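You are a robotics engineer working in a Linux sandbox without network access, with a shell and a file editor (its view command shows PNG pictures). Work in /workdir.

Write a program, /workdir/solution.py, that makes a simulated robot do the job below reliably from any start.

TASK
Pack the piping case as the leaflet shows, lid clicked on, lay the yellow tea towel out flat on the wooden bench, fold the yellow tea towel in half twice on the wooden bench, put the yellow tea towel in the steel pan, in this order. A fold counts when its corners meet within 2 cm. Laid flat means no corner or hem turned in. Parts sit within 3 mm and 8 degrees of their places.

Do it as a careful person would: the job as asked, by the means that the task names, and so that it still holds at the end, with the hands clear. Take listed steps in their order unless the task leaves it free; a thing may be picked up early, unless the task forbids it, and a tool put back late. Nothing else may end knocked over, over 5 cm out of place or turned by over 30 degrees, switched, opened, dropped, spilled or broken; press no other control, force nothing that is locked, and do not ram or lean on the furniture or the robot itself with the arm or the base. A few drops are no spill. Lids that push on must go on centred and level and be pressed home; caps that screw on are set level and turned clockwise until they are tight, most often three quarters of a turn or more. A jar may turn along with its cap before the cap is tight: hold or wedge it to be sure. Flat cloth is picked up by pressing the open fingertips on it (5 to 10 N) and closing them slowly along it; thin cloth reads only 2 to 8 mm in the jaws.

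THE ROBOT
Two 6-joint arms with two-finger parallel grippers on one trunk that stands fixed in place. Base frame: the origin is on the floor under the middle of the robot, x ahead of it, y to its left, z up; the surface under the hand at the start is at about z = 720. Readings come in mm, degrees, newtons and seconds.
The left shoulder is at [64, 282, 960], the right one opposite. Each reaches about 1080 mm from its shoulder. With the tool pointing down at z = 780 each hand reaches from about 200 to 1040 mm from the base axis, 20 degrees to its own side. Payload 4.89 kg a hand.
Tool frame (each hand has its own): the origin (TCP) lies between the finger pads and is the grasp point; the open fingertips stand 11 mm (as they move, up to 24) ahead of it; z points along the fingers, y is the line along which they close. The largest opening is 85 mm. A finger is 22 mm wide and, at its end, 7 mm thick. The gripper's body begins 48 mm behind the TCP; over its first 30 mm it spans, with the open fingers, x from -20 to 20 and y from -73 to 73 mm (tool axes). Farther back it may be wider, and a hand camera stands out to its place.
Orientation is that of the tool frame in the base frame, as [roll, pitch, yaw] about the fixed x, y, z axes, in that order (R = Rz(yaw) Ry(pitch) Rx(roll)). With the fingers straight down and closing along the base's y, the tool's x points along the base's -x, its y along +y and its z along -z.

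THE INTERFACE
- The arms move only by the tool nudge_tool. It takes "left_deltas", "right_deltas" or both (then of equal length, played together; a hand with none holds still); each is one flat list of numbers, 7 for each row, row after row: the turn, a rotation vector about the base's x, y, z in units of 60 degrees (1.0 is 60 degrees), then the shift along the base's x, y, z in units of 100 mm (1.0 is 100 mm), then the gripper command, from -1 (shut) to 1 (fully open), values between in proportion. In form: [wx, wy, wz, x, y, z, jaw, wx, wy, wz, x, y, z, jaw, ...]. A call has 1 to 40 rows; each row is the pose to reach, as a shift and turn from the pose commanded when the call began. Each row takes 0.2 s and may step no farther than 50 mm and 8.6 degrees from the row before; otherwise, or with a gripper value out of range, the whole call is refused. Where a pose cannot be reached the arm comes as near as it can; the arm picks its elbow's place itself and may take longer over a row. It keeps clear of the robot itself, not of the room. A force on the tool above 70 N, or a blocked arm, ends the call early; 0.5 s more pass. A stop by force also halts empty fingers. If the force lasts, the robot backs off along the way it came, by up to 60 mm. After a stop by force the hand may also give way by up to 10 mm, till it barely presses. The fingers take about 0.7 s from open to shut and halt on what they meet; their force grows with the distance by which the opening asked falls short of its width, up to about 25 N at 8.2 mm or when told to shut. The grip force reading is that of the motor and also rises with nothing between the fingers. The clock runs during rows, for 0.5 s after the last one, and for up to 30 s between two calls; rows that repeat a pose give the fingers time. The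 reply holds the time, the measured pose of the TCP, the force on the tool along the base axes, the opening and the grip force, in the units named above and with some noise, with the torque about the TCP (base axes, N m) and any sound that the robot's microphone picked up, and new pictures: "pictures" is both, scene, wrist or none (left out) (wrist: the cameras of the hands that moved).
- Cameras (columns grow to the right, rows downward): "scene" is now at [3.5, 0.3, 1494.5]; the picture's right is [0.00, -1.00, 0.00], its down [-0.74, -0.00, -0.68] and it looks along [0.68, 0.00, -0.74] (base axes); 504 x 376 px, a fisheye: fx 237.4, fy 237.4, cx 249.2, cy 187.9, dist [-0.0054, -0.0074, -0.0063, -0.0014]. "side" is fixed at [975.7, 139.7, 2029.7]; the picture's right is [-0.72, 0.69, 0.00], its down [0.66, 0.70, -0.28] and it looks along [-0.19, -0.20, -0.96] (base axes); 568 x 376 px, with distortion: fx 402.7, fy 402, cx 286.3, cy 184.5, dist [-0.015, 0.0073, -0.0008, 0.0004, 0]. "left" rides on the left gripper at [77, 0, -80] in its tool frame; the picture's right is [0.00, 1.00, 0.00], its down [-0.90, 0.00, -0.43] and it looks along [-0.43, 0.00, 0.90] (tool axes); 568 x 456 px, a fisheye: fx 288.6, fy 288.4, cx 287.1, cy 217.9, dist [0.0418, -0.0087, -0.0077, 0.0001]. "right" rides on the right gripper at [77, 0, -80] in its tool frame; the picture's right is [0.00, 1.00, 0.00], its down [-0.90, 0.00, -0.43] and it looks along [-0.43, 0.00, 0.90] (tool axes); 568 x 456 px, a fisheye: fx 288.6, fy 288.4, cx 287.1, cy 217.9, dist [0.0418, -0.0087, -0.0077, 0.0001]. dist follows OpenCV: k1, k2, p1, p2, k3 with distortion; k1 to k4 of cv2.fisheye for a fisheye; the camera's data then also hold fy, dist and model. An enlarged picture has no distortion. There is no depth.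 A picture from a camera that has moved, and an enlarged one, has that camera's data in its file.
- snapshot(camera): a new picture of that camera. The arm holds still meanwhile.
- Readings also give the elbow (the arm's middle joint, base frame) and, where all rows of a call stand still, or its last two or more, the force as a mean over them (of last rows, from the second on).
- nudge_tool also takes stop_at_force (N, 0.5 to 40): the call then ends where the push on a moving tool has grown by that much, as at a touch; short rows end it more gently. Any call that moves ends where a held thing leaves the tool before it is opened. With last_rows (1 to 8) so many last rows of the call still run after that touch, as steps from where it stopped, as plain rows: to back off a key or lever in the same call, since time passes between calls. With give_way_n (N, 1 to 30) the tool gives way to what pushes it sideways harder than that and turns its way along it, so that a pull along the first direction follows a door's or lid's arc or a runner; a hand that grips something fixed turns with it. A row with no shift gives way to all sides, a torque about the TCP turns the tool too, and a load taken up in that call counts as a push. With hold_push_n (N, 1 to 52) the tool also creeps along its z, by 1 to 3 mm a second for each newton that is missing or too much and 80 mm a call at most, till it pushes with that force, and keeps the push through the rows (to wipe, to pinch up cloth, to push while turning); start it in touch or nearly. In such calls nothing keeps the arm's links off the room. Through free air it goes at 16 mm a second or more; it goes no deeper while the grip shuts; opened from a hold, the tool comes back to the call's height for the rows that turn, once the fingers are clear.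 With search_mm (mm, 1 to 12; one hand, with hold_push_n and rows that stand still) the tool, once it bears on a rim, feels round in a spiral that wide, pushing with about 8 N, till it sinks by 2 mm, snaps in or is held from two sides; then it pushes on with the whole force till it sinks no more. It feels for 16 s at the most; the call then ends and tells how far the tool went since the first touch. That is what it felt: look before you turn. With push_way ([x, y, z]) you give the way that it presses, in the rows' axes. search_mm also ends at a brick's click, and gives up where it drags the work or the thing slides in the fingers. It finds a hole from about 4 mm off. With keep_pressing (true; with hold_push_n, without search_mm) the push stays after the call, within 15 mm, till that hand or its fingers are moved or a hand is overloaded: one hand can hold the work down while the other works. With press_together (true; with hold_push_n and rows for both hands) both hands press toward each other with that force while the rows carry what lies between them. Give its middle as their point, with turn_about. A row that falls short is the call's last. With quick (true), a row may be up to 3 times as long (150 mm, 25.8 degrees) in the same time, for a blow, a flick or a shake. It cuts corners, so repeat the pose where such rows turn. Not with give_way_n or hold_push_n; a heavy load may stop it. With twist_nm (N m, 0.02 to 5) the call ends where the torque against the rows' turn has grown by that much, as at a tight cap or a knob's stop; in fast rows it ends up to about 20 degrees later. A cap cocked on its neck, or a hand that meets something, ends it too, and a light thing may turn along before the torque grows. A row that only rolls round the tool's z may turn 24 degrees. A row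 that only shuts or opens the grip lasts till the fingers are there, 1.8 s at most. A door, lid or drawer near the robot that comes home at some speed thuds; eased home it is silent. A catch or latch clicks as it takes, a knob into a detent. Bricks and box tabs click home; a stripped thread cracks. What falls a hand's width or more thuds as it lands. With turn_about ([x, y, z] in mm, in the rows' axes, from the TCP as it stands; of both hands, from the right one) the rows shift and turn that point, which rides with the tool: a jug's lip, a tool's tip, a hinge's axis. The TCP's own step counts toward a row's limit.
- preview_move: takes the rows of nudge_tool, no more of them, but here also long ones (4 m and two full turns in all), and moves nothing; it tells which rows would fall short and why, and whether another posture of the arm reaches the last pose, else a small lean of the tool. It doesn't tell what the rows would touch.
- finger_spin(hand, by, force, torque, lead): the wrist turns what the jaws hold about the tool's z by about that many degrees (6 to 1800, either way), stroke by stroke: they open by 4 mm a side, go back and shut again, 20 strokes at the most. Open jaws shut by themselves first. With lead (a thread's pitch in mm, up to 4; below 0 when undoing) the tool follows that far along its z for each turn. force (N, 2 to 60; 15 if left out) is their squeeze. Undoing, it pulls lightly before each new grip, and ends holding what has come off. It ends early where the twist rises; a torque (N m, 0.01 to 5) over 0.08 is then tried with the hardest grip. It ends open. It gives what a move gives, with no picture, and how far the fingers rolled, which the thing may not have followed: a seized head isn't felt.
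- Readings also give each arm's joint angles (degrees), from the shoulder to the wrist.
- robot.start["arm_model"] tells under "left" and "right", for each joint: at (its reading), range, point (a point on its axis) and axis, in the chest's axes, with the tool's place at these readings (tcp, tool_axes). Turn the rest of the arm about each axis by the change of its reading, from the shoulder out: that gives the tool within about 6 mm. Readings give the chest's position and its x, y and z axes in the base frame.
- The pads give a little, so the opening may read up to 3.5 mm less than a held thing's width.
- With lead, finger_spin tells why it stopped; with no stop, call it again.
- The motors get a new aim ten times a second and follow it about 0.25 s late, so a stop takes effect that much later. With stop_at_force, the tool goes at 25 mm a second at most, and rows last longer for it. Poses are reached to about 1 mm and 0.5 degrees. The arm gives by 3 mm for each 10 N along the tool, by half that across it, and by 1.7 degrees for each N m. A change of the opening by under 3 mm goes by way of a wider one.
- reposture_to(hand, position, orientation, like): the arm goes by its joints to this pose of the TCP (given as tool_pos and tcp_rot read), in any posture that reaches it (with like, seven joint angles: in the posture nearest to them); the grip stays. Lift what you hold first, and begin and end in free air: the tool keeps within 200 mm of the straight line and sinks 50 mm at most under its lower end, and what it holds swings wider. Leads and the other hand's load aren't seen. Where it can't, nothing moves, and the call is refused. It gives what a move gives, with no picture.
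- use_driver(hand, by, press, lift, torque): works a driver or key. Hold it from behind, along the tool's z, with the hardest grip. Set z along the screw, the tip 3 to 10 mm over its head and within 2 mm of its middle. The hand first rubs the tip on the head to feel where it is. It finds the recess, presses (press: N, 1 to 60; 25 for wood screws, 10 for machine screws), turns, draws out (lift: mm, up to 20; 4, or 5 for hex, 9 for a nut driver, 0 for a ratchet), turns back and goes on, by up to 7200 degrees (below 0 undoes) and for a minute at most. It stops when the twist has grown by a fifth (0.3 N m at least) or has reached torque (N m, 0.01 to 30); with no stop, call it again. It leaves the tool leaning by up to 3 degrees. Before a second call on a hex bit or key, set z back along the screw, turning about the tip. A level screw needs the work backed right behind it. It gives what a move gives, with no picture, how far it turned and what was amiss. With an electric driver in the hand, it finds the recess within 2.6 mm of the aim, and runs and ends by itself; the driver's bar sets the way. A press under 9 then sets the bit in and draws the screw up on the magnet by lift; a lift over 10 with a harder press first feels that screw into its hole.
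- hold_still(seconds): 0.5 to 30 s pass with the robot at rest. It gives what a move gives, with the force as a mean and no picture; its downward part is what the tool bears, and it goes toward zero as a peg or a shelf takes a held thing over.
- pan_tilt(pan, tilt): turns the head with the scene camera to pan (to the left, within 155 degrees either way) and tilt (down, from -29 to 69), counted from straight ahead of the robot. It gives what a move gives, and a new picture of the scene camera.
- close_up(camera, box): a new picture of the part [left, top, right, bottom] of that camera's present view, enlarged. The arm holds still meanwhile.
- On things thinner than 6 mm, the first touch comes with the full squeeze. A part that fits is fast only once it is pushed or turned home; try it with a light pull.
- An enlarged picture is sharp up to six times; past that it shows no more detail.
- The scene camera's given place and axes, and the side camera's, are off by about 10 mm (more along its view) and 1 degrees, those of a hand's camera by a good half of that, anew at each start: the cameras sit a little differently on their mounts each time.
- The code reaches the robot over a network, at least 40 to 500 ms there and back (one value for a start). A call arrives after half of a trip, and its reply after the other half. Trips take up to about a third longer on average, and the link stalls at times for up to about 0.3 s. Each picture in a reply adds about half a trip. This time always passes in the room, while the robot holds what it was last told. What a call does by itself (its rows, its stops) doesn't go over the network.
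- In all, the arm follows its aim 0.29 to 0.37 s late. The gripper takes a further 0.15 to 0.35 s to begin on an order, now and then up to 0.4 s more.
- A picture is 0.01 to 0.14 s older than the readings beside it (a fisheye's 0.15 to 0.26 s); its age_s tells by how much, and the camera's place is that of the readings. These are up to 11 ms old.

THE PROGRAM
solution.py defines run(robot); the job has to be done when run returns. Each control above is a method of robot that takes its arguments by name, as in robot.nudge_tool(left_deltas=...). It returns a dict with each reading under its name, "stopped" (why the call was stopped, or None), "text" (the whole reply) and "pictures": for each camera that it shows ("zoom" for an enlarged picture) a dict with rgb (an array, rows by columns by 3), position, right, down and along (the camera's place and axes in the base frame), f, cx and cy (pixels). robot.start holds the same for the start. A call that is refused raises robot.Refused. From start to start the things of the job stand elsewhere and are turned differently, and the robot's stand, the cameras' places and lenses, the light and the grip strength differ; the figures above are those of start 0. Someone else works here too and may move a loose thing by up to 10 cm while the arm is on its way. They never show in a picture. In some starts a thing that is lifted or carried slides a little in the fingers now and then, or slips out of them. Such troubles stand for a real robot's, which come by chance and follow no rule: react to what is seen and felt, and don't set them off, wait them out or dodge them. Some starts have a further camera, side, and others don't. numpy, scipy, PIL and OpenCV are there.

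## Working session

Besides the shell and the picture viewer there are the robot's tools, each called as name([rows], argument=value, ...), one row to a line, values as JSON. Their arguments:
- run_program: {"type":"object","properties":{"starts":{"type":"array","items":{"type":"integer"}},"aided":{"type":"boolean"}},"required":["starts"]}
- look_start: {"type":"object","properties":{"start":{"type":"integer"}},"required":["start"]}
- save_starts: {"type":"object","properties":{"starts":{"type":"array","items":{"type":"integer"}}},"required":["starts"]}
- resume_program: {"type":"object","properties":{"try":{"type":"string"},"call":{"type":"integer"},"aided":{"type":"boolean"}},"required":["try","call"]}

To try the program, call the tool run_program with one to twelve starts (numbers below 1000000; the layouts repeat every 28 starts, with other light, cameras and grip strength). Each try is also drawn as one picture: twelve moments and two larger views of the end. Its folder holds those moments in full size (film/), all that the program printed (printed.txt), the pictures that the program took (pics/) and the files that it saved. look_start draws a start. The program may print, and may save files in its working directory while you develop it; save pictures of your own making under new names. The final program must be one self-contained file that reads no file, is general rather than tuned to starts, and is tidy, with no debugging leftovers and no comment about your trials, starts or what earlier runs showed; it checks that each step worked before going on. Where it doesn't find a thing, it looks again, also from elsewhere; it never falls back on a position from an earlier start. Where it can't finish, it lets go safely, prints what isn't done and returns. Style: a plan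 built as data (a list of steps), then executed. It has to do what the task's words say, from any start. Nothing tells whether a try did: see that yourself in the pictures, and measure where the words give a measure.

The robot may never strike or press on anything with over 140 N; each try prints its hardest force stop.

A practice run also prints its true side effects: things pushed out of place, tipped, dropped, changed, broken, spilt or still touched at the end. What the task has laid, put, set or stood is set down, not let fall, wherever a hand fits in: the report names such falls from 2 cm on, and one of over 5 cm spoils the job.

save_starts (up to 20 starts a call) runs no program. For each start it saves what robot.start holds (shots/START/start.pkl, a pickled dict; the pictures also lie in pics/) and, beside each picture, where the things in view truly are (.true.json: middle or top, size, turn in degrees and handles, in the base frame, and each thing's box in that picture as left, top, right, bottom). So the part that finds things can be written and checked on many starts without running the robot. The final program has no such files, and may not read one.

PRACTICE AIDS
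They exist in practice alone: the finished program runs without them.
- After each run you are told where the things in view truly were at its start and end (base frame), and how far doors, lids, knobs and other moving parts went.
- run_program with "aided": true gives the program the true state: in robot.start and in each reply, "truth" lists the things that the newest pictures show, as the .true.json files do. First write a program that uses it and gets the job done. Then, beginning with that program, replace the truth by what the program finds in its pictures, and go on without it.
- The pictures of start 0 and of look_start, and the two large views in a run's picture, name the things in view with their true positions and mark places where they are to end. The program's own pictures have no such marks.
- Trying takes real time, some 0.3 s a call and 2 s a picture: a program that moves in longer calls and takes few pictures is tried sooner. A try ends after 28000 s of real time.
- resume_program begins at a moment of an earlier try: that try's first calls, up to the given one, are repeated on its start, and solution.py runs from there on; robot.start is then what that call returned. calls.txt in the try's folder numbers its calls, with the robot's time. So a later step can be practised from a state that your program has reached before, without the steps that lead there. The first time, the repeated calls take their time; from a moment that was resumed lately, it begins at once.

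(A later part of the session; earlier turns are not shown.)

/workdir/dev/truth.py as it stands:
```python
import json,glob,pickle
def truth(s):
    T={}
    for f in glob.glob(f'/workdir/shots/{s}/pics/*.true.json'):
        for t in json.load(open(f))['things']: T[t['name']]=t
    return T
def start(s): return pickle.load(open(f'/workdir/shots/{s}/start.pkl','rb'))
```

```bash
cd /workdir; cat src/g_survey.py
```

```text
# ---------------------------------------------------------------- finding the things of the job

BENCH = (695.0, 1200.0, 1.0)
LEAFLET = (193.0, 420.0, 265.0)
LEAFLET_LEAN = 27.0
PAN = (215.0, 275.0, 40.0)
BOARD = (220.0, 240.0, 8.0)
CASE = (200.0, 112.0, 13.0)
LID = (194.0, 106.0, 57.0)
KNOB = (54.0, 15.0, 26.0)
DISC_RADIUS = 16.9
PEG_PLACES = np.array([(38.0 * (k - 2), 24.0, 0.0) for k in range(5)] + [(38.0 * (k - 1.5), -24.0, 0.0) for k in range(4)])
PEGS = [f"peg {k}" for k in range(len(PEG_PLACES))]

# Hue, and brightness beside that of the wood.
COLOURS = {"brown": (19, 0.45), "pink": (340, 1.0), "purple": (278, 0.55), "blue": (225, 0.65), "teal": (177, 0.6),
           "green": (122, 0.55), "yellow": (48, 1.0), "orange": (25, 1.0), "red": (3, 0.8)}
WARM = ("brown", "yellow", "orange", "red")


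def vivid(view):
    """Where a picture is more strongly coloured than the wood, the floor and the cloth are."""
    warm = float(np.clip(view.wood_saturation + 0.13, 0.58, 0.74))
    needed = np.interp(view.hue, [0, 8, 14, 42, 48, 58, 74, 290, 320, 340, 360],
                       [0.45, warm - 0.08, warm, warm, 0.74, 0.74, 0.3, 0.26, 0.15, 0.19, 0.45])
    return ramp(view.saturation - needed, -0.05, 0.07) * ramp(view.saturation * view.brightness, 0.06, 0.12)


def typical_hue(hues):
    rough = bearing(np.mean([heading(hue) for hue in hues], 0))
    return (rough + np.median(wrap(hues - rough))) % 360


def colour_at(views, points):
    """The hue and the brightness that these points have in the views that see them."""
    hues, brightness = [], []
    for view in views:
        pixels = view.project(points[view.sees(points)])
        if len(pixels):
            hues += list(view.sample(view.hue, pixels, nearest=True))
            brightness += list(view.sample(view.brightness, pixels))
    return (typical_hue(np.array(hues)), float(np.median(brightness))) if hues else None


def colour_mismatch(colour, shade):
    hue, brightness = shade
    return (wrap(colour[0] - hue) / (12 if abs(wrap(hue - 20)) < 45 else 22)) ** 2 + (math.log(colour[1] / brightness) / 0.5) ** 2


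def piping_tip(pose, nose=5.3):
    return Cone(pose, 12.0, 16.0, 43.0, nose)


def resting_tip(xy, yaw, tilt, ground, nose=5.3):
    """A tip that touches the ground, with its middle over xy and its nose tilted from upright toward `yaw`."""
    axes = turn(UP, yaw) @ turn([0, 1, 0], tilt)
    tip = piping_tip(Pose(at_height(xy, 0) - axes[:, 2] * 21.5, axes), nose)
    return piping_tip(tip.pose.shifted(UP * (ground - tip.corners()[:, 2].min())), nose)


class Scene:
    """What stands on the bench. All that is found goes into the rig's record of things to keep clear of."""

    def __init__(self, rig):
        self.rig, self.things, self.floor = rig, rig.things, rig.floor
        self.bench = None
        self.pegs = {}
        self.shades = {hand: COLOURS for hand in HANDS}
        self.packed = []
        self.is_closed = False

    def area(self, scale):
        return Sheet.around(self.bench.pose.p, (BENCH[0] + 160, BENCH[1] + 160), scale, self.bench.yaw)

    def on_bench(self, margin):
        return lambda points: self.bench.plan_distance(points) < -margin

    def support(self, xy):
        """The name of what a small thing at this place lies on."""
        under = [name for name in ("case", "board") if name in self.things and self.things[name].plan_distance(xy) < 4]
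        return under[0] if under else "bench"

    def ground(self, xy):
        return self.floor if self.support(xy) == "bench" else self.things[self.support(xy)].top

    def taken(self):
        """The part of the bench's level that is no free bench, the towel aside."""
        sheet = self.area(4.0)
        points = sheet.points() + UP * 4
        taken = self.bench.plan_distance(points) > 0
        for name, thing in self.things.items():
            if name != "towel":
                taken |= np.minimum(thing.plan_distance(points), thing.distance(points)) < (45 if name in self.loose_colours() else 1)
        return Region(sheet, taken)

    def loose_colours(self):
        return [name for name in COLOURS if name not in self.packed]

    def without(self, views, *names, margin=4.0):
        solids = [self.things[name].corners(margin) for name in names if name in self.things]
        return [view.without(solids) for view in views]

    def find_box(self, views, measures, size, base, least, near=None):
        """A box of this size whose top shows high in one of the measures; None if none scores at least so much."""
        def top(values):
            return [Box.standing(values, values[2], size, base).outline(base + height)]

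        length, width, height = size
        layers = [(base + height, patch(length - 8, width - 8), border(length + 8, width + 8, 22))]
        area = self.area(4.0) if near is None else Sheet.around(near, (length + width + 200,) * 2, 4.0)
        place, score, measure = max(((*match_stencil(views, area, measure, layers, math.hypot(length, width) / 2 + 40, range(0, 180, 4),
                                                     self.on_bench(min(length, width) / 4)), measure) for measure in measures),
                                    key=lambda match: match[1])
        log('  box',size,round(score,2),measure.__name__)
        if score < least:
            return None
        place = fit_outline(views, top, place, np.array([15.0, 15.0, 4.0]), (14, 8, 5), 9.0, measure).values
        return Box.standing(place, place[2], size, base)

    # ---- the furniture

    def find_bench(self, views):
        depth, length, _ = BENCH
        layers = [(self.floor, border(depth - 160, length - 160, 75), border(depth + 10, length + 10, 75))]
        area = Sheet.around((700, 0, self.floor), (2200, 3000), 14.0)
        place, score = match_stencil(views, area, wood, layers, 800, range(0, 180, 3))
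        if score < 0.35:
            return False
        place[2] = wrap(place[2] + (180 if heading(place[2])[:2] @ place[:2] < 0 else 0))
        self.bench = Box.standing(place, place[2], BENCH, self.floor - 1)
        return True

    def refine_bench(self, views):
        def solid(values):
            return [Box.standing(values, values[2], BENCH, self.floor - 1).outline(self.floor)]

        fit = fit_outline(views, solid, [*self.bench.pose.p[:2], self.bench.yaw], np.array([30.0, 30.0, 3.0]),
                          (50, 25, 12, 7), 25.0, wood)
        self.bench = Box.standing(fit.values, fit.values[2], BENCH, self.floor - 1)
        for name, side in (("furniture on the left", 1), ("furniture on the right", -1)):
            middle = self.bench.pose.to_base([0, side * (BENCH[1] / 2 + 405), 0])
            self.things[name] = Box.standing(middle, self.bench.yaw, (BENCH[0] + 160, 800, 50), self.floor)

    def find_leaflet(self, views):
        depth, width, height = LEAFLET
        slope = math.tan(math.radians(LEAFLET_LEAN))
        layers = [(self.floor, patch(30, width, (17, 0)), patch(30, width, (-17, 0)))]
        for rise in (30, 90, 160):
            strip, wider = patch(30, width, (slope * rise, 0)), patch(30, width + 100, (slope * rise, 0))
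            layers.append((self.floor + rise, strip, lambda x, y, a=strip, b=wider: b(x, y) & ~a(x, y)))

        def front(values):
            corners = [(slope * rise, side * width / 2, rise) for side in (-1, 1) for rise in (0, height)]
            return [Pose(at_height(values, self.floor), turn(UP, values[2])).to_base(corners)]

        views = self.without(views, "pan", "case")
        place, score = match_stencil(views, self.area(5.0), colourless, layers, 300,
                                     self.bench.yaw + np.arange(-45, 46, 3), self.on_bench(60))
        if score < 0.3:
            return False
        place = fit_outline(views, front, place, np.array([20.0, 20.0, 8.0]), (35, 20, 10), 15.0, colourless).values
        foot = Pose(at_height(place, self.floor), turn(UP, place[2]))
        face = foot.r @ turn([0, 1, 0], LEAFLET_LEAN)
        slant = height / math.cos(math.radians(LEAFLET_LEAN))
        self.things["leaflet"] = Box(Pose(foot.p + face @ [10, 0, slant / 2], face), np.array([20.0, width + 6, slant]))
        self.things["leaflet's back"] = Box.standing(foot.to_base([depth - 35, 0, 0]), place[2], (70, width, height), self.floor)
        return True

    # ---- the case

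    @property
    def case(self):
        box = self.things["case"]
        return Pose(at_height(box.pose.p, box.top), box.pose.r)

    def set_case(self, place):
        self.things["case"] = Box.standing(place, place[2], CASE, self.floor)
        for name, peg in zip(PEGS, PEG_PLACES):
            self.things[name] = Cone(Pose(self.case.to_base(peg), self.case.r), 10.0, 4.0, 19.0, 5.0)
        for colour in self.packed:
            self.things[colour] = piping_tip(self.seat(colour))

    def seat(self, colour):
        return self.things[PEGS[self.pegs[colour]]].pose

    def find_case(self, views):
        def discs(x, y, radius=14):
            return np.min([np.hypot(x - peg[0], y - peg[1]) for peg in PEG_PLACES], 0) < radius

        layers = [(self.floor + CASE[2], lambda x, y: patch(*CASE[:2])(x, y) & ~discs(x, y, 19), discs)]
        place, score = match_stencil(views, self.area(3.0), colourless, layers, 118,
                                     range(0, 360, 4), self.on_bench(20))
        if score > 0.4:
            self.set_case(place)
        return score > 0.4

    def fit_case(self, views, calibrate=(), reaches=(6, 3)):
        """Measures the case by its coloured discs, and with it how the cameras to calibrate sit on their mounts."""
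        def discs(values):
            for view in views:
                if view.camera in calibrate:
                    view.remount(values[3:].reshape(-1, 6)[calibrate.index(view.camera)])
            top = Pose(at_height(values, self.floor + CASE[2]), turn(UP, values[2]))
            return [top.to_base(peg + circle(DISC_RADIUS)) for peg in PEG_PLACES]

        guess = np.concatenate([[*self.case.p[:2], self.things["case"].yaw], *(self.rig.mounts[hand] for hand in calibrate)])
        spread = np.array([12.0, 12.0, 3.0] + [5.0, 5.0, 6.0, 0.5, 0.5, 0.5] * len(calibrate))
        rough = fit_outline(views, discs, guess, spread, reaches, 6.0, lambda view: -colourless(view))
        return fit_outline(views, discs, rough.values, spread, (3, 1.5), 3.5, tolerance=0.6)

    def check_case(self, view, update=True):
        """Measures the case anew in a close picture; False if it is not there any more."""
        fit = self.fit_case(self.without([view], *PEGS, *self.packed, margin=0.8))
        log('  casefit',np.round(fit.values-[*self.case.p[:2],self.things["case"].yaw],1),round(fit.agreement,2),round(fit.coverage,2))
        if update and fit.agreement > 0.6 and fit.coverage > 0.12:
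            self.set_case(fit.values)
        return fit.agreement > 0.55

    def name_pegs(self, views):
        colours = [colour_at(views, self.case.to_base(peg + circle(13.0))) for peg in PEG_PLACES]
        if None in colours:
            return False
        names = list(COLOURS)
        rows, columns = linear_sum_assignment([[colour_mismatch(colour, COLOURS[name]) for name in names] for colour in colours])
        self.pegs = {names[column]: int(row) for row, column in zip(rows, columns)}
        for hand in HANDS:
            own = [view for view in views if view.camera == hand]
            self.shades[hand] = {name: colour_at(own, self.seat(name).p + circle(13.0)) or COLOURS[name] for name in names}
        return True

    def tinted(self, view, colour):
        """Where a picture shows this colour, in shade or as bright as the same camera saw it on the case."""
        off = np.minimum(*(abs(wrap(view.hue - shades[colour][0])) for shades in (COLOURS, self.shades[view.camera])))
        return (vivid(view) * ramp(off, *((16, 9) if colour in WARM else (36, 24)))).astype(np.float32)

    def mismatches(self, views, tip):
        """How badly the tip's colour in these pictures fits that of each loose tip; None if they do not show it."""
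        points = tip.pose.to_base(np.vstack([circle(radius, z) for radius, z in ((9.5, 7), (9.5, 14), (7, 21), (5, 29))]))
        hues, glare, brightness = [], [], []
        for view in views:
            pixels = view.project(points[view.sees(points)])
            pixels = pixels[view.sample(vivid(view).astype(np.float32), pixels) > 0.3] if len(pixels) else pixels
            if len(pixels) > 10:
                hues += list(view.sample(view.hue, pixels, nearest=True))
                glare += list(view.sample(view.rgb, pixels, nearest=True).max(1))
                brightness += list(view.sample(view.brightness, pixels))
        if not hues:
            return None
        seen = typical_hue(np.array(hues)[np.array(glare) <= max(np.percentile(glare, 15), 240)]), np.median(brightness)
        return {name: colour_mismatch(seen, COLOURS[name]) for name in self.loose_colours()}

    # ---- the other things

    def find_pan(self, views, least=0.55, near=None):
        pan = self.find_box(self.without(views, "leaflet", "case"), (pale, white), PAN, self.floor, least, near)
        if pan:
            self.things["pan"] = Tray(pan.pose, pan.size)
        return pan is not None

    def set_lid(self, pose):
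        """`pose` is that of the middle of the lid's top face."""
        self.things["lid"] = Box(pose.advanced(-LID[2] / 2), np.array(LID))
        self.things["knob"] = Box(pose.advanced(KNOB[2] / 2), np.array(KNOB))

    def find_lid(self, views):
        lid = self.find_box(self.without(views, "leaflet", "case", "pan"), (pale, white), LID, self.floor + BOARD[2], 0.45)
        if lid:
            self.set_lid(lid.pose.advanced(LID[2] / 2))
        return lid is not None

    def find_board(self, views):
        board = self.find_box(self.without(views, "leaflet", "lid", "pan"), (dark_grey,), BOARD, self.floor, 0.35)
        if board:
            self.things["board"] = board
        return board is not None

    def follow_closed_case(self, views):
        """Notices if the closed case has been moved, as far as these pictures show it."""
        lid, views = self.things["lid"], self.without(views, "leaflet", "pan")
        found = self.find_box(views, (pale, white), LID, lid.top - LID[2], 0.62, lid.pose.p)
        if found and dist(found.pose.p, lid.pose.p) > 20 and all(
                any(view.sees(box.outline(lid.top)).all() for view in views) for box in (lid, found)):
            log('CASE MOVED',found.pose.p-lid.pose.p)
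            self.set_lid(found.pose.advanced(LID[2] / 2))
            self.things["case"] = Box.standing(found.pose.p, found.yaw, CASE, self.floor)

    def find_towel(self, views):
        sheet = self.area(2.0)
        sheet.frame.p[2] = self.floor + 2
        cloth = Cloth.find(self.without(views, "leaflet", "case", "lid"), sheet)
        if cloth:
            self.things["towel"] = cloth
        return cloth

    # ---- the tips

    def measure_tip(self, views, colour, near, search, known=None):
        """The tip of this colour within `search` mm of a place, and how well it fits the pictures (1 at best).

        From aslant a tip that stands looks much like one that lies, so how it was `known` to be counts too.
        """
        ground, matches = self.ground(near), []
        sheet = Sheet.around(at_height(near, ground + 14), (2 * search + 110,) * 2, 1.25)
        flats = [view.flatten(sheet, self.tinted(view, colour)) for view in views]
        for yaw, tilt in [(0, 0)] + [(yaw, 103) for yaw in range(0, 360, 20)]:
            corners, score = resting_tip(near, yaw, tilt, ground).corners(), 0.0
            for view, (values, seen) in zip(views, flats):
                inside = np.zeros((89, 89), np.uint8)
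                outline = (view.cast(corners, ground + 14) - sheet.frame.p)[:, :2] / sheet.scale + 44
                cv2.fillConvexPoly(inside, cv2.convexHull(np.round(outline).astype(np.int32)), 1)
                around = cv2.dilate(inside, np.ones((9, 9))) - inside
                kernel = (inside / inside.sum() - around / around.sum()).astype(np.float32)
                score = score + cv2.filter2D(((values - 0.3) * seen).astype(np.float32), -1, kernel) / len(views)
            score = np.where(np.linalg.norm(sheet.points() - sheet.frame.p, axis=-1) < search, score, -1)
            row, column = np.unravel_index(np.argmax(score), score.shape)
            matches.append((score[row, column], sheet.to_base([column, row])[:2], yaw, tilt))
        fits = [(0.0, 0.0, None)]
        for score, xy, yaw, tilt in [matches[0], max(matches[1:], key=lambda match: match[0])]:
            if score < 0.15:
                continue
            ground = self.ground(xy)
            fit = fit_outline(views, lambda v: [resting_tip(v, v[2], v[3], ground, v[4]).corners()], [*xy, yaw, tilt, 5.3],
                              np.array([5.0, 5.0, 25.0, 4.0 if tilt else 0.01, 0.5]), (4, 2.5, 1.5), 2.5, tolerance=0.7)
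            tip, quality = resting_tip(fit.values, *fit.values[2:4], ground, fit.values[4]), (score + fit.agreement) / 2
            unchanged = known is not None and dist(known.middle, tip.middle) < 18 and known.axis @ tip.axis > 0.8
            fits.append((quality + 0.15 * unchanged, quality, tip))
        _, quality, tip = max(fits, key=lambda fit: fit[0])
        return tip, quality

    def find_tips(self, views):
        """Finds the tips that are not packed yet."""
        views = self.without(self.without(views, "leaflet", "lid", *self.packed), "case", *PEGS, margin=-1.0)
        names, sheet, found = self.loose_colours(), self.area(3.0), []
        sheet.frame.p[2] += 18
        for name in names:
            values = merged(views, sheet, lambda view: self.tinted(view, name))[0] * self.on_bench(-15)(sheet.points())
            blobs = cv2.GaussianBlur(values, (0, 0), 2.2) - cv2.GaussianBlur(values, (0, 0), 7)
            peaks = np.argwhere((blobs == cv2.dilate(blobs, np.ones((11, 11)))) & (blobs > 0.1))
            for row, column in sorted(peaks, key=lambda peak: -blobs[tuple(peak)])[:4]:
                place = sheet.to_base([column, row])
                best = sorted((view for view in views if view.sees(place + circle(14.0)).mean() > 0.6),
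                              key=lambda view: dist(view.pose.p, place) / unit(view.pose.p - place)[2] ** 3)[:2]
                tip, quality = self.measure_tip(best, name, place, 16.0) if best else (None, 0)
                mismatches = quality > 0.4 and self.mismatches(best, tip)
                if mismatches:
                    in_the_cloth = name in WARM and self.things["towel"].plan_distance(place) < -15
                    found.append((quality - 0.35 * in_the_cloth, tip, mismatches))
        found.sort(key=lambda item: -item[0])
        found = [item for k, item in enumerate(found) if all(dist(item[1].middle, better[1].middle) > 17 for better in found[:k])]
        costs = np.array([[min(mismatches[name] + 10 * (1 - quality), 9) for name in names]
                          for quality, _, mismatches in found]).reshape(len(found), len(names))
        for name in names:
            self.things.pop(name, None)
        for row, column in zip(*linear_sum_assignment(costs)):
            if costs[row, column] < 9:
                self.things[names[column]] = found[row][1]

    # ---- looking round

    def overview(self, places=((-150, -390), (90, -390), (90, 0), (-150, 0), (-150, 370), (90, 370)), distance=430.0, swing=0.0):
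        """Pictures from high over these places of the bench, given from its middle to the back and to the left."""
        views = [self.rig.look_at(self.bench.pose.to_base([back, left, 0]), distance, yaw=self.bench.yaw + swing, aim=8.0)
                 for back, left in places]
        return [view for view in views if view]

    def keep_above(self, height):
        self.things["unexplored"] = Box.standing(self.bench.pose.p, self.bench.yaw, (*BENCH[:2], height), self.floor)

    def locate_bench(self):
        rig = self.rig
        views = [rig.view_of(camera, rig.robot.start["pictures"][camera]) for camera in ("scene",) + HANDS]
        rig.move({hand: [Pose(at_height(rig.pose(hand).p, rig.resting_pose(hand).p[2]), rig.pose(hand).r)] for hand in HANDS})
        for pan in (0, -45, 45, None):
            if self.find_bench(views):
                return
            if pan is not None:
                rig.reading = rig.robot.pan_tilt(pan=pan, tilt=48)
                views.append(rig.look("scene"))
        raise Failed("the wooden bench is not in sight")

    def calibrate(self):
        """Measures the case from several sides, which also shows how the hands' cameras sit on their mounts."""
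        views = []
        for hand in sorted(HANDS, key=self.rig.is_parked):
            outward = bearing(self.case.p - self.rig.arms[hand].base)
            for swing, distance, slant, aim in ((-65, 240, 0, 4), (0, 300, 20, 20), (65, 240, 0, 12)):
                views.append(self.rig.look_at(self.case.p, distance, (hand,), outward + swing, slant, aim))
        views = [view for view in views if view]
        hands = tuple(hand for hand in HANDS if any(view.camera == hand for view in views))
        if not views or not self.find_case(views):
            return False
        fit = self.fit_case(views, hands, (17, 12, 8, 5))
        if fit.agreement < 0.6:
            return False
        self.set_case(fit.values[:3])
        self.rig.mounts.update(zip(hands, fit.values[3:].reshape(-1, 6)))
        return self.name_pegs(views)

    def survey(self):
        self.locate_bench()
        views = []
        for swing in (0, 50, -50):
            self.keep_above(LEAFLET[2] + 15)
            views += self.overview(swing=swing)
            self.refine_bench(views)
            if self.find_case(views) and self.find_pan(views) and self.find_leaflet(views):
                self.keep_above(LID[2] + KNOB[2] + 15)
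                if self.pegs or self.calibrate():
                    for view in views:
                        view.remount(self.rig.mounts[view.camera])
                    self.refine_bench(views)
                    if self.find_pan(views) and self.find_leaflet(views) and self.find_lid(views) and self.find_towel(views):
                        self.find_board(views)
                        self.find_tips(views)
                        del self.things["unexplored"]
                        return
        raise Failed("the case, its lid, the leaflet, the towel and the pan were not all found")

    def look_again(self, swing=0.0, closely=False):
        """Looks over the whole bench for the loose things, and if asked from close by round the lid."""
        self.keep_above(LID[2] + KNOB[2] + 15)
        views = self.overview(swing=swing)
        if closely:
            back, left, _ = self.bench.pose.to_local(self.things["lid"].pose.p)
            views += self.overview([(back + b, left + a) for a in (-170, 0, 170) for b in (-250, -60)], 270.0, -swing)
        del self.things["unexplored"]
        self.find_pan(views)
        self.find_lid(views)
        self.find_towel(views)
        if self.find_case(views):
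            for _ in range(2):
                view = self.rig.look_at(self.case.p, 220.0)
                if view:
                    self.set_case(self.fit_case(self.without([view], *PEGS, *self.packed), reaches=(12, 8, 4)).values)
        self.find_tips(views)
```

```bash
cd /workdir; cat src/d_rig.py; cat dev/t_sur.py dev/lib.py; cat runs/026_start131/log.txt | cut -c1-200 | head -40
```

```text
# ---------------------------------------------------------------- moving the robot

class Dropped(Failed):
    """What a hand held has left it."""


class Blocked(Failed):
    """A move is not possible, or did not get to its end."""


class OutOfReach(Blocked):
    """A move has ended short of a pose that the arm cannot take."""


@dataclass
class Outcome:
    touched: bool
    sounds: str


class Rig:
    """The robot's controls, with a record of where its arms are and what they have to keep clear of."""

    ARM_GAP, LINK_MARGIN = 14.0, 8.0

    def __init__(self, robot):
        self.robot = robot
        self.reading = robot.start
        self.arms = {hand: Arm(hand, robot.start) for hand in HANDS}
        self.opening = {hand: self.width(hand) if self.width(hand) > 8 else 0.0 for hand in HANDS}
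        self.mounts = {camera: np.zeros(6) for camera in HANDS + ("scene",)}
        self.floor = 720.0
        chest = np.array(robot.start["chest position"])
        self.things = {"trunk": Box(Pose(chest + [-40, 0, 0], np.eye(3)), np.array([200.0, 200.0, 1300.0]))}

    # ---- readings

    def pose(self, hand):
        axes = Rotation.from_euler("xyz", self.reading[hand + "_tcp_rot"], degrees=True).as_matrix()
        return Pose(np.array(self.reading[hand + "_tool_pos"], float), axes)

    def fingertips(self, hand):
        return self.pose(hand).advanced(finger_reach(self.width(hand))).p

    def width(self, hand):
        return float(self.reading[hand + "_gripper_width"])

    def squeeze(self, hand):
        return float(self.reading[hand + "_finger_force"])

    def spread(self, hand):
        """How far apart the fingers are, or are about to be."""
        return max(self.opening[hand], self.width(hand))

    def force(self, hand):
        return np.array(self.reading.get(hand + "_mean force", self.reading[hand + "_ft_force"]), float)

    def picture(self, camera):
        return self.robot.snapshot(camera=camera)["pictures"][camera]

    def look(self, camera):
        """A new picture, with the robot's own parts marked as hidden."""
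        return self.view_of(camera, self.picture(camera))

    def close_up(self, camera, box, masked=True):
        reply = self.robot.close_up(camera=camera, box=[int(round(v)) for v in box])
        return self.view_of(camera, reply["pictures"]["zoom"], masked)

    def view_of(self, camera, picture, masked=True):
        view = View(camera, picture, self.mounts[camera])
        for hand in HANDS:
            centres, radii = body_spheres(self.arms[hand], [self.pose(hand)], self.width(hand))
            view.hide(centres[0], radii)
        if masked and camera in HANDS:
            view.hide_gripper(self.pose(camera), self.width(camera), 1.5 if self.mounts[camera].any() else 8.0)
        return view

    # ---- what is in the way

    def clearance(self, hand, poses, opening=None, load=(), ignore=()):
        """For each pose, the least gap between the arm and the room."""
        opening = self.spread(hand) if opening is None else opening
        centres, radii = body_spheres(self.arms[hand], poses, opening, load)
        gaps = centres[..., 2] - self.floor
        if "bench" in ignore:
            gaps = np.where(radii > 7, gaps, np.inf)
        for name, box in self.things.items():
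            if name not in ignore:
                gaps = np.minimum(gaps, box.distance(centres))
        return (gaps - radii - self.LINK_MARGIN * (radii > 44)).min(1)

    def arm_gap(self, tracks):
        """For each row of the hands' tracks, the gap between the arms; a hand without a track stands still."""
        return gap_between(*(body_spheres(self.arms[hand], tracks.get(hand, [self.pose(hand)]), self.spread(hand))
                             for hand in HANDS))

    # ---- moves

    def play(self, rows, **options):
        """Sends rows of (pose, opening) for one hand or both, in as many calls as it takes."""
        origin = {hand: self.pose(hand) for hand in rows}
        count, done, sounds = len(next(iter(rows.values()))), 0, ""
        while done < count:
            first, done = done, done + 1
            while done < min(count, first + 40) and all(
                    np.linalg.norm(turn_between(origin[hand].r, rows[hand][done][0].r)) < 160 for hand in rows):
                done += 1
            deltas = {}
            for hand, track in rows.items():
                numbers = []
                for pose, opening in track[first:done]:
                    numbers += [*turn_between(origin[hand].r, pose.r) / 60, *(pose.p - origin[hand].p) / 100,
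                                np.clip(2 * opening / FULL_OPENING - 1, -1, 1)]
                    self.opening[hand] = opening
                deltas[hand + "_deltas"] = [float(v) for v in numbers]
                origin[hand] = pose
            reply = self.reading = self.robot.nudge_tool(pictures="none", **deltas, **options)
            sounds += str(reply.get("heard", ""))
            stopped = reply["stopped"] or ""
            if "held thing" in stopped:
                raise Dropped(stopped)
            if "as much as was asked" in stopped or (stopped and "search_mm" in options):
                return Outcome(True, sounds)
            if stopped:
                raise Blocked(stopped)
            if "out of reach" in reply["text"]:
                raise OutOfReach("a pose was out of reach")
        return Outcome(False, sounds)

    def move(self, tracks, speed=45.0, opening=None, settle=0, **options):
        """Follows waypoints, as many for each hand, at up to `speed` mm a row, easing in and out."""
        tracks = {hand: [self.pose(hand)] + list(track) for hand, track in tracks.items()}
        legs = np.max([[max(dist(a.p, b.p) / speed, np.linalg.norm(turn_between(a.r, b.r)) / 7.5, 1e-6)
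                        for a, b in zip(track, track[1:])] for track in tracks.values()], 0)
        marks = np.concatenate([[0], np.cumsum(legs)])
        easing = [0.4, 0.75] if speed > 12 and marks[-1] > 1.5 else []
        steps = easing + [1.0] * max(math.ceil(marks[-1] - 2 * sum(easing)), 0 if easing else 1) + easing[::-1]
        places = np.interp(np.cumsum(steps) / sum(steps) * marks[-1], marks, np.arange(len(marks)))
        rows = {}
        for hand, track in tracks.items():
            jaw = self.opening[hand] if opening is None else opening
            legs = np.minimum(places.astype(int), len(track) - 2)
            rows[hand] = [(track[k].toward(track[k + 1], s - k), jaw) for k, s in zip(legs, places)]
            rows[hand] += rows[hand][-1:] * settle
        return self.play(rows, **options)

    def shift(self, hand, by, **how):
        return self.move({hand: [self.pose(hand).shifted(by)]}, **how)

    def rise(self, hands, level):
        """Lifts these hands to a level, as straight up as their arms allow."""
        goals = {hand: [self._raised(self.arms[hand], self.pose(hand), level) or self.pose(hand).advanced(-60)] for hand in hands}
        with contextlib.suppress(OutOfReach):
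            self.move(goals, 22.0)

    def jaws(self, hands, opening, over=1, wait=0, **options):
        """Opens or shuts the fingers evenly over some rows, in place."""
        return self.play({hand: [(self.pose(hand), self.opening[hand] + (opening - self.opening[hand]) * min(k / over, 1))
                                 for k in range(1, over + wait + 1)] for hand in hands}, **options)

    def route(self, hand, goal, start=None, beside=None, margin=12.0, **how):
        """A clear way to goal, as low and direct as will do, with the other hand at `beside`; None if there is none."""
        arm, start, beside = self.arms[hand], start or self.pose(hand), beside or self.pose(other(hand))
        ends = self.clearance(hand, [start, goal], **how)
        if not arm.fits([goal])[0] or ends[1] < 0 or self.arm_gap({hand: [goal], other(hand): [beside]})[0] < self.ARM_GAP:
            return None
        detours = [(0, 0), (90, 0), (60, 120), (200, 60)]
        for (apart, aside), level in itertools.product(detours, self.floor + np.array([0, 90, 130, 180, 250, 330, 420])):
            vias = []
            for end in (start, goal):
                away = (end.advanced(-150).p - beside.advanced(-150).p) * [1, 1, 0]
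                detour = (unit(away) * apart + [0, aside * arm.mirror[1], 0]) * (np.linalg.norm(away) < 450)
                vias.append(self._raised(arm, end.shifted(detour), level))
            if not all(vias):
                continue
            path = [start] + line(start, vias[0]) + arm.swing(*vias) + line(vias[1], goal)
            needed = np.minimum(margin, [min(ends[k] + 0.15 * dist(q.p, end.p) - 1 for k, end in enumerate((start, goal)))
                                         for q in path])
            if arm.follows(path) and (self.clearance(hand, path, **how) >= needed).all():
                gaps = self.arm_gap({hand: path, other(hand): [beside]})
                if gaps.min() > min(self.ARM_GAP, gaps[0] - 2):
                    return path[1:]
        return None

    @staticmethod
    def _raised(arm, pose, level):
        """The pose lifted to a level, and drawn in or out as far as the arm needs to reach it."""
        if pose.p[2] >= level:
            return pose
        inward = unit((arm.base - pose.p) * [1, 1, 0])
        options = [Pose(at_height(pose.p + inward * by, level), pose.r) for by in (0, 20, 45, 80, 130, 200, -40, -90)]
        fits = arm.fits(options)
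        return options[int(np.argmax(fits))] if fits.any() else None

    def travel(self, hand, goal, speed=45.0, opening=None, settle=0, **how):
        """Goes to goal by a clear way; the other arm, if it holds nothing, withdraws first."""
        if self.is_empty(other(hand)):
            self.park(other(hand))
        path = self.route(hand, goal, opening=max(self.spread(hand), opening or 0), **how)
        if path is None:
            raise Blocked(f"the {hand} hand has no clear way")
        self.move({hand: path}, speed, opening, settle)

    def travel_to_any(self, options, opening=None, margin=15.0, speed=45.0, **how):
        """Goes to the first of these (hand, pose) that can be reached, and tells which hand went; else None."""
        usable = np.zeros(len(options), bool)
        for hand in HANDS:
            own = [k for k, option in enumerate(options) if option[0] == hand]
            if own:
                poses = [options[k][1] for k in own]
                usable[own] = self.arms[hand].fits(poses) & (self.clearance(hand, poses, opening, **how) > margin)
                if not self.is_empty(other(hand)):
                    usable[own] &= self.arm_gap({hand: poses}) > 2 * self.ARM_GAP
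        for k in np.flatnonzero(usable)[:8]:
            try:
                self.travel(*options[k], speed, opening, settle=1, **how)
                return options[k][0]
            except Blocked:
                continue
        return None

    def look_at(self, target, distance, hands=HANDS, yaw=None, slant=0.0, aim=14.0):
        """A picture of the target from as near to this view as a hand can get; None if no hand can."""
        ranked = []
        for hand in hands:
            away = np.asarray(target) - self.arms[hand].base
            for tilt in slant + np.arange(0, 60 - slant, 8.0):
                for swing in (0, 25, -25, 50, -50, 80, -80, 115, -115, 180):
                    for farther in (1.0, 1.2, 1.5, 2.0):
                        pose = camera_pose(target, distance * farther, (bearing(away) if yaw is None else yaw) + swing, tilt, aim)
                        cost = tilt + 0.25 * abs(swing) + 30 * farther + np.linalg.norm(away) / 25
                        ranked.append((cost, hand, pose))
        hand = self.travel_to_any([option[1:] for option in sorted(ranked, key=lambda option: option[0])], FULL_OPENING)
        return hand and self.look(hand)

    def is_empty(self, hand):
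        return self.opening[hand] > 5

    def resting_pose(self, hand):
        arm = self.arms[hand]
        return Pose(arm.base + np.array([330, 170, 170]) * arm.mirror, pointing_down(20 * arm.mirror[1]))

    def is_parked(self, hand):
        return dist(self.pose(hand).p, self.resting_pose(hand).p) < 10

    def park(self, hand):
        if not self.is_parked(hand):
            path = self.route(hand, self.resting_pose(hand))
            if path is None:
                raise Blocked(f"the {hand} hand has no clear way back")
            self.move({hand: path})
exec(open('/workdir/dev/lib.py').read())
np.set_printoptions(suppress=True,linewidth=200,precision=1)
def err(box,t,period=180,off=0):
    c=t.get('centre',t.get('top')); return f"{box.pose.p[0]-c[0]:.0f},{box.pose.p[1]-c[1]:.0f},{wrap(box.yaw-t['yaw']-off,period):.1f}"
if sys.argv[1]=='bench':
  for s in range(28):
    rig=mkrig(f'x_start{s}'); sc=Scene(rig); st=start(s); t=time.time()
    V=[rig.view_of(c,st['pictures'][c]) for c in('scene','left','right')]
    ok=sc.find_bench(V); print(s,ok and err(sc.bench,truth(s)['wooden bench'],180,90),ok and round(sc.bench.yaw),end=' | ')
  print(time.time()-t)
else:
  for s in map(int,sys.argv[1:]):
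    r=f'010_start{s}'; S=shots(r); rig=mkrig(r); sc=Scene(rig); st=start(s); T=truth(s); T.update(S[-1]['truth']); t=time.time()
    sc.find_bench([rig.view_of(c,st['pictures'][c]) for c in('scene','left','right')])
    V=[mkview(rig,d) for d in S if d['tag'].startswith('survey')]
    sc.refine_bench(V); o=[s,'bench',err(sc.bench,T['wooden bench'],180,90)]
    o+=['case',sc.find_case(V) and err(sc.things['case'],T['piping case'],360),sc.find_pan(V)]
    o+=['leaf',sc.find_leaflet(V)]; L=T.get('piping case leaflet')
    if L: b=sc.things["leaflet's back"]; o+=[np.round(b.pose.to_base([35-96.5,0,0])[:2]-L['centre'][:2]),round(wrap(b.yaw-L['yaw']-90,180),1)]
    C=[mkview(rig,d) for d in S if d['tag'].startswith('case') and d['cam']!='zoom']; hands=tuple(h for h in HANDS if any(v.camera==h for v in C))
    f=sc.fit_case(C+[v for v in V if v.sees(sc.case.p[None])[0]],hands); sc.set_case(f.values[:3])
    for k,h in enumerate(hands): rig.mounts[h]=f.values[3+6*k:9+6*k]
    o+=[err(sc.things['case'],T['piping case'],360),round(f.agreement,2)]; sc.name_pegs(C); o+=[list(sc.pegs)==['teal','blue','purple','pink','brown','red','orange','yellow','green']]
    V=[mkview(rig,d) for d in S if d['tag'].startswith('survey')]
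    o+=['pan',sc.find_pan(V) and err(sc.things['pan'],T['towel pan']),'lid',sc.find_lid(V) and err(sc.things['lid'],T['case lid']),'board',sc.find_board(V) and err(sc.things['board'],T['black pastry board']),sc.find_towel(V)]
    t1=time.time(); o+=['missing',sc.find_tips(V)]
    for c in COLOURS:
        if c in sc.things and dist(sc.things[c].middle,T[c+' piping tip']['centre'])>3: tp=sc.things[c]; tt=T[c+' piping tip']; o+=[f"{c[:3]} {dist(tp.middle,tt['centre']):.1f}"+('' if abs(math.degrees(math.acos(tp.axis[2]))-tt['tilt'])<20 else ' TILT')]
    o+=[f'{t1-t:.0f}s {time.time()-t1:.0f}s close']
    for d in S:
        if d['tag'] in COLOURS and d['cam']!='zoom':
            tt=T[d['tag']+' piping tip']; tp,q=sc.measure_tip([mkview(rig,d)],d['tag'],np.array(tt['centre'])+[7,-5,0],25.,sc.things.get(d['tag']))
            if not tp or dist(tp.middle,tt['centre'])>1.6 or q<.6: o+=[f"{d['tag'][:3]} {dist(tp.middle,tt['centre']):.1f}/{q:.2f}"+(f" tilt{math.degrees(math.acos(tp.axis[2])):.0f}" if tt['tilt']>9 or tp.axis[2]<.9 else '') if tp else d['tag']+' NONE']
    print(*o)
import sys,glob,json,pickle,os
sys.path.insert(0,'/workdir/dev')
from truth import truth,start
from mont import mont
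for f in sorted(glob.glob('/workdir/src/*.py')): exec(compile(open(f).read(),f,'exec'))
def bgr(i): return np.ascontiguousarray(i[...,::-1])
def show(ims,cols,labels=None,size=None,out='/workdir/view/a.png'): cv2.imwrite(out,mont([bgr(i) if i.ndim==3 else i for i in ims],cols,labels,size))
def loadpic(png):
    d=json.load(open(png[:-3]+'json')); d['rgb']=bgr(cv2.imread(png)); return d
class Still:
    """fake robot that only returns the start pictures"""
    def __init__(s,n): s.start=start(n)
    def snapshot(s,camera): return {'pictures':{camera:s.start['pictures'][camera]}}
def shots(run):
    out=[json.loads(l) for l in open(f'/workdir/runs/{run}/shots.jsonl')]
    pngs=[p for p in sorted(glob.glob(f'/workdir/runs/{run}/pics/*.png'),key=lambda p:int(os.path.basename(p).split('_')[0])) if not os.path.basename(p).startswith('000')]
    pngs=pngs[len(pngs)-len(out):] if len(pngs)>len(out) else pngs
    for d,p in zip(out,pngs):
        assert p.endswith(d['cam']+'.png'),(p,d['cam']); d['png']=p
    return [d for d in out if 'png' in d]
class Fake:
    def __init__(s,n): s.start=start(n%28)
def mkrig(run): return Rig(Fake(int(run.split('start')[1])))
def mkview(rig,d):
    rig.reading=d['reading']; p=dict(d['pic']); p['rgb']=bgr(cv2.imread(d['png'])); return rig.view_of(d['camera'],p)
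===== find the things of the job
#1 t2 r2 nudge  l5 [628.0, 290.3, 1130.6] F[0.0, -0.1, -0.2] w85.0 g0.1 r5 [543.7, -133.2, 1130.6] F[-0.9, 0.2, 0.4] w85.3 g0.1 
#2 t5 r7 nudge  l11 [393.1, 589.4, 1130.2] F[-0.2, 0.1, 0.1] w85.0 g0.0 
#3 t8 r11 nudge  r12 [710.8, -482.1, 1048.2] F[-0.9, 0.7, -0.3] w85.3 g0.0 
#4 t0 r13 snaps right  taken:
#5 t10 r15 nudge  r6 [859.7, -477.1, 1051.3] F[0.2, 0.2, -0.1] w85.3 g0.1 
#6 t0 r17 snaps right  taken:
#7 t14 r21 nudge  r12 [812.6, -93.1, 1044.2] F[0.1, -0.8, -0.1] w85.3 g0.2 
#8 t0 r22 snaps right  taken:
#9 t16 r24 nudge  r6 [711.6, -91.8, 1047.9] F[-0.2, -1.0, -0.1] w85.3 g0.1 
#10 t0 r26 snaps right  taken:
#11 t21 r31 nudge  r17 [389.4, -592.6, 1129.8] F[-1.0, 0.2, -0.1] w85.3 g0.0 
#12 t24 r35 nudge  l14 [711.5, 281.0, 1049.8] F[-0.1, -0.4, 0.8] w85.0 g0.1 
#13 t0 r37 snaps left  taken:
#14 t27 r39 nudge  l6 [858.2, 277.8, 1047.5] F[0.0, 0.0, 0.8] w85.0 g0.1 
#15 t0 r41 snaps left  taken:
  box (215.0, 275.0, 40.0) 0.81 pale
#16 t33 r49 nudge  l15 [584.3, 210.7, 871.1] F[-0.3, -0.7, -0.9] w85.0 g0.1 
#17 t0 r51 snaps left  taken:
#18 t37 r55 nudge  l13 [572.6, 253.4, 957.9] F[0.0, -0.3, -0.1] w85.0 g0.0 
#19 t0 r57 snaps left  taken:
#20 t40 r60 nudge  l13 [617.8, 293.9, 877.9] F[-0.9, -0.2, 0.2] w85.0 g0.1 
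#21 t0 r62 snaps left  taken:
#22 t44 r66 nudge  l13 [389.6, 589.2, 1129.7] F[0.4, -0.9, 0.4] w85.0 g0.0 
#23 t50 r72 nudge  r27 [611.8, 229.2, 871.4] F[1.0, -0.1, -0.6] w85.3 g0.1 
#24 t0 r74 snaps right  taken:
#25 t55 r79 nudge  r16 [577.4, 245.8, 956.4] F[-0.2, 0.7, 0.5] w85.3 g0.2 
#26 t0 r80 snaps right  taken:
#27 t58 r83 nudge  r9 [578.1, 286.8, 883.3] F[0.0, 0.3, -0.6] w85.3 g0.1 
#28 t0 r85 snaps right  taken:
#29 t64 r91 nudge  r21 [696.7, -434.6, 1048.7] F[-0.3, -0.1, -0.7] w85.3 g0.1 
#30 t0 r93 snaps right  taken:
#31 t67 r97 nudge  r10 [893.3, -424.9, 1051.4] F[-0.6, 0.2, -0.3] w85.3 g0.1 
#32 t0 r98 snaps right  taken:
#33 t70 r101 nudge  r11 [843.1, -155.0, 1040.8] F[0.6, 0.7, 0.3] w85.3 g0.0 
#34 t0 r103 snaps right  taken:
#35 t73 r106 nudge  r7 [695.8, -44.2, 1051.3] F[0.3, 0.5, -0.2] w85.3 g0.0 
#36 t0 r107 snaps right  taken:
#37 t78 r112 nudge  r18 [387.4, -591.7, 1131.2] F[0.8, 0.0, 0.5] w85.3 g0.1 
#38 t81 r116 nudge  l13 [692.2, 324.1, 1048.7] F[-0.4, 0.5, 0.8] w85.0 g0.0 
```

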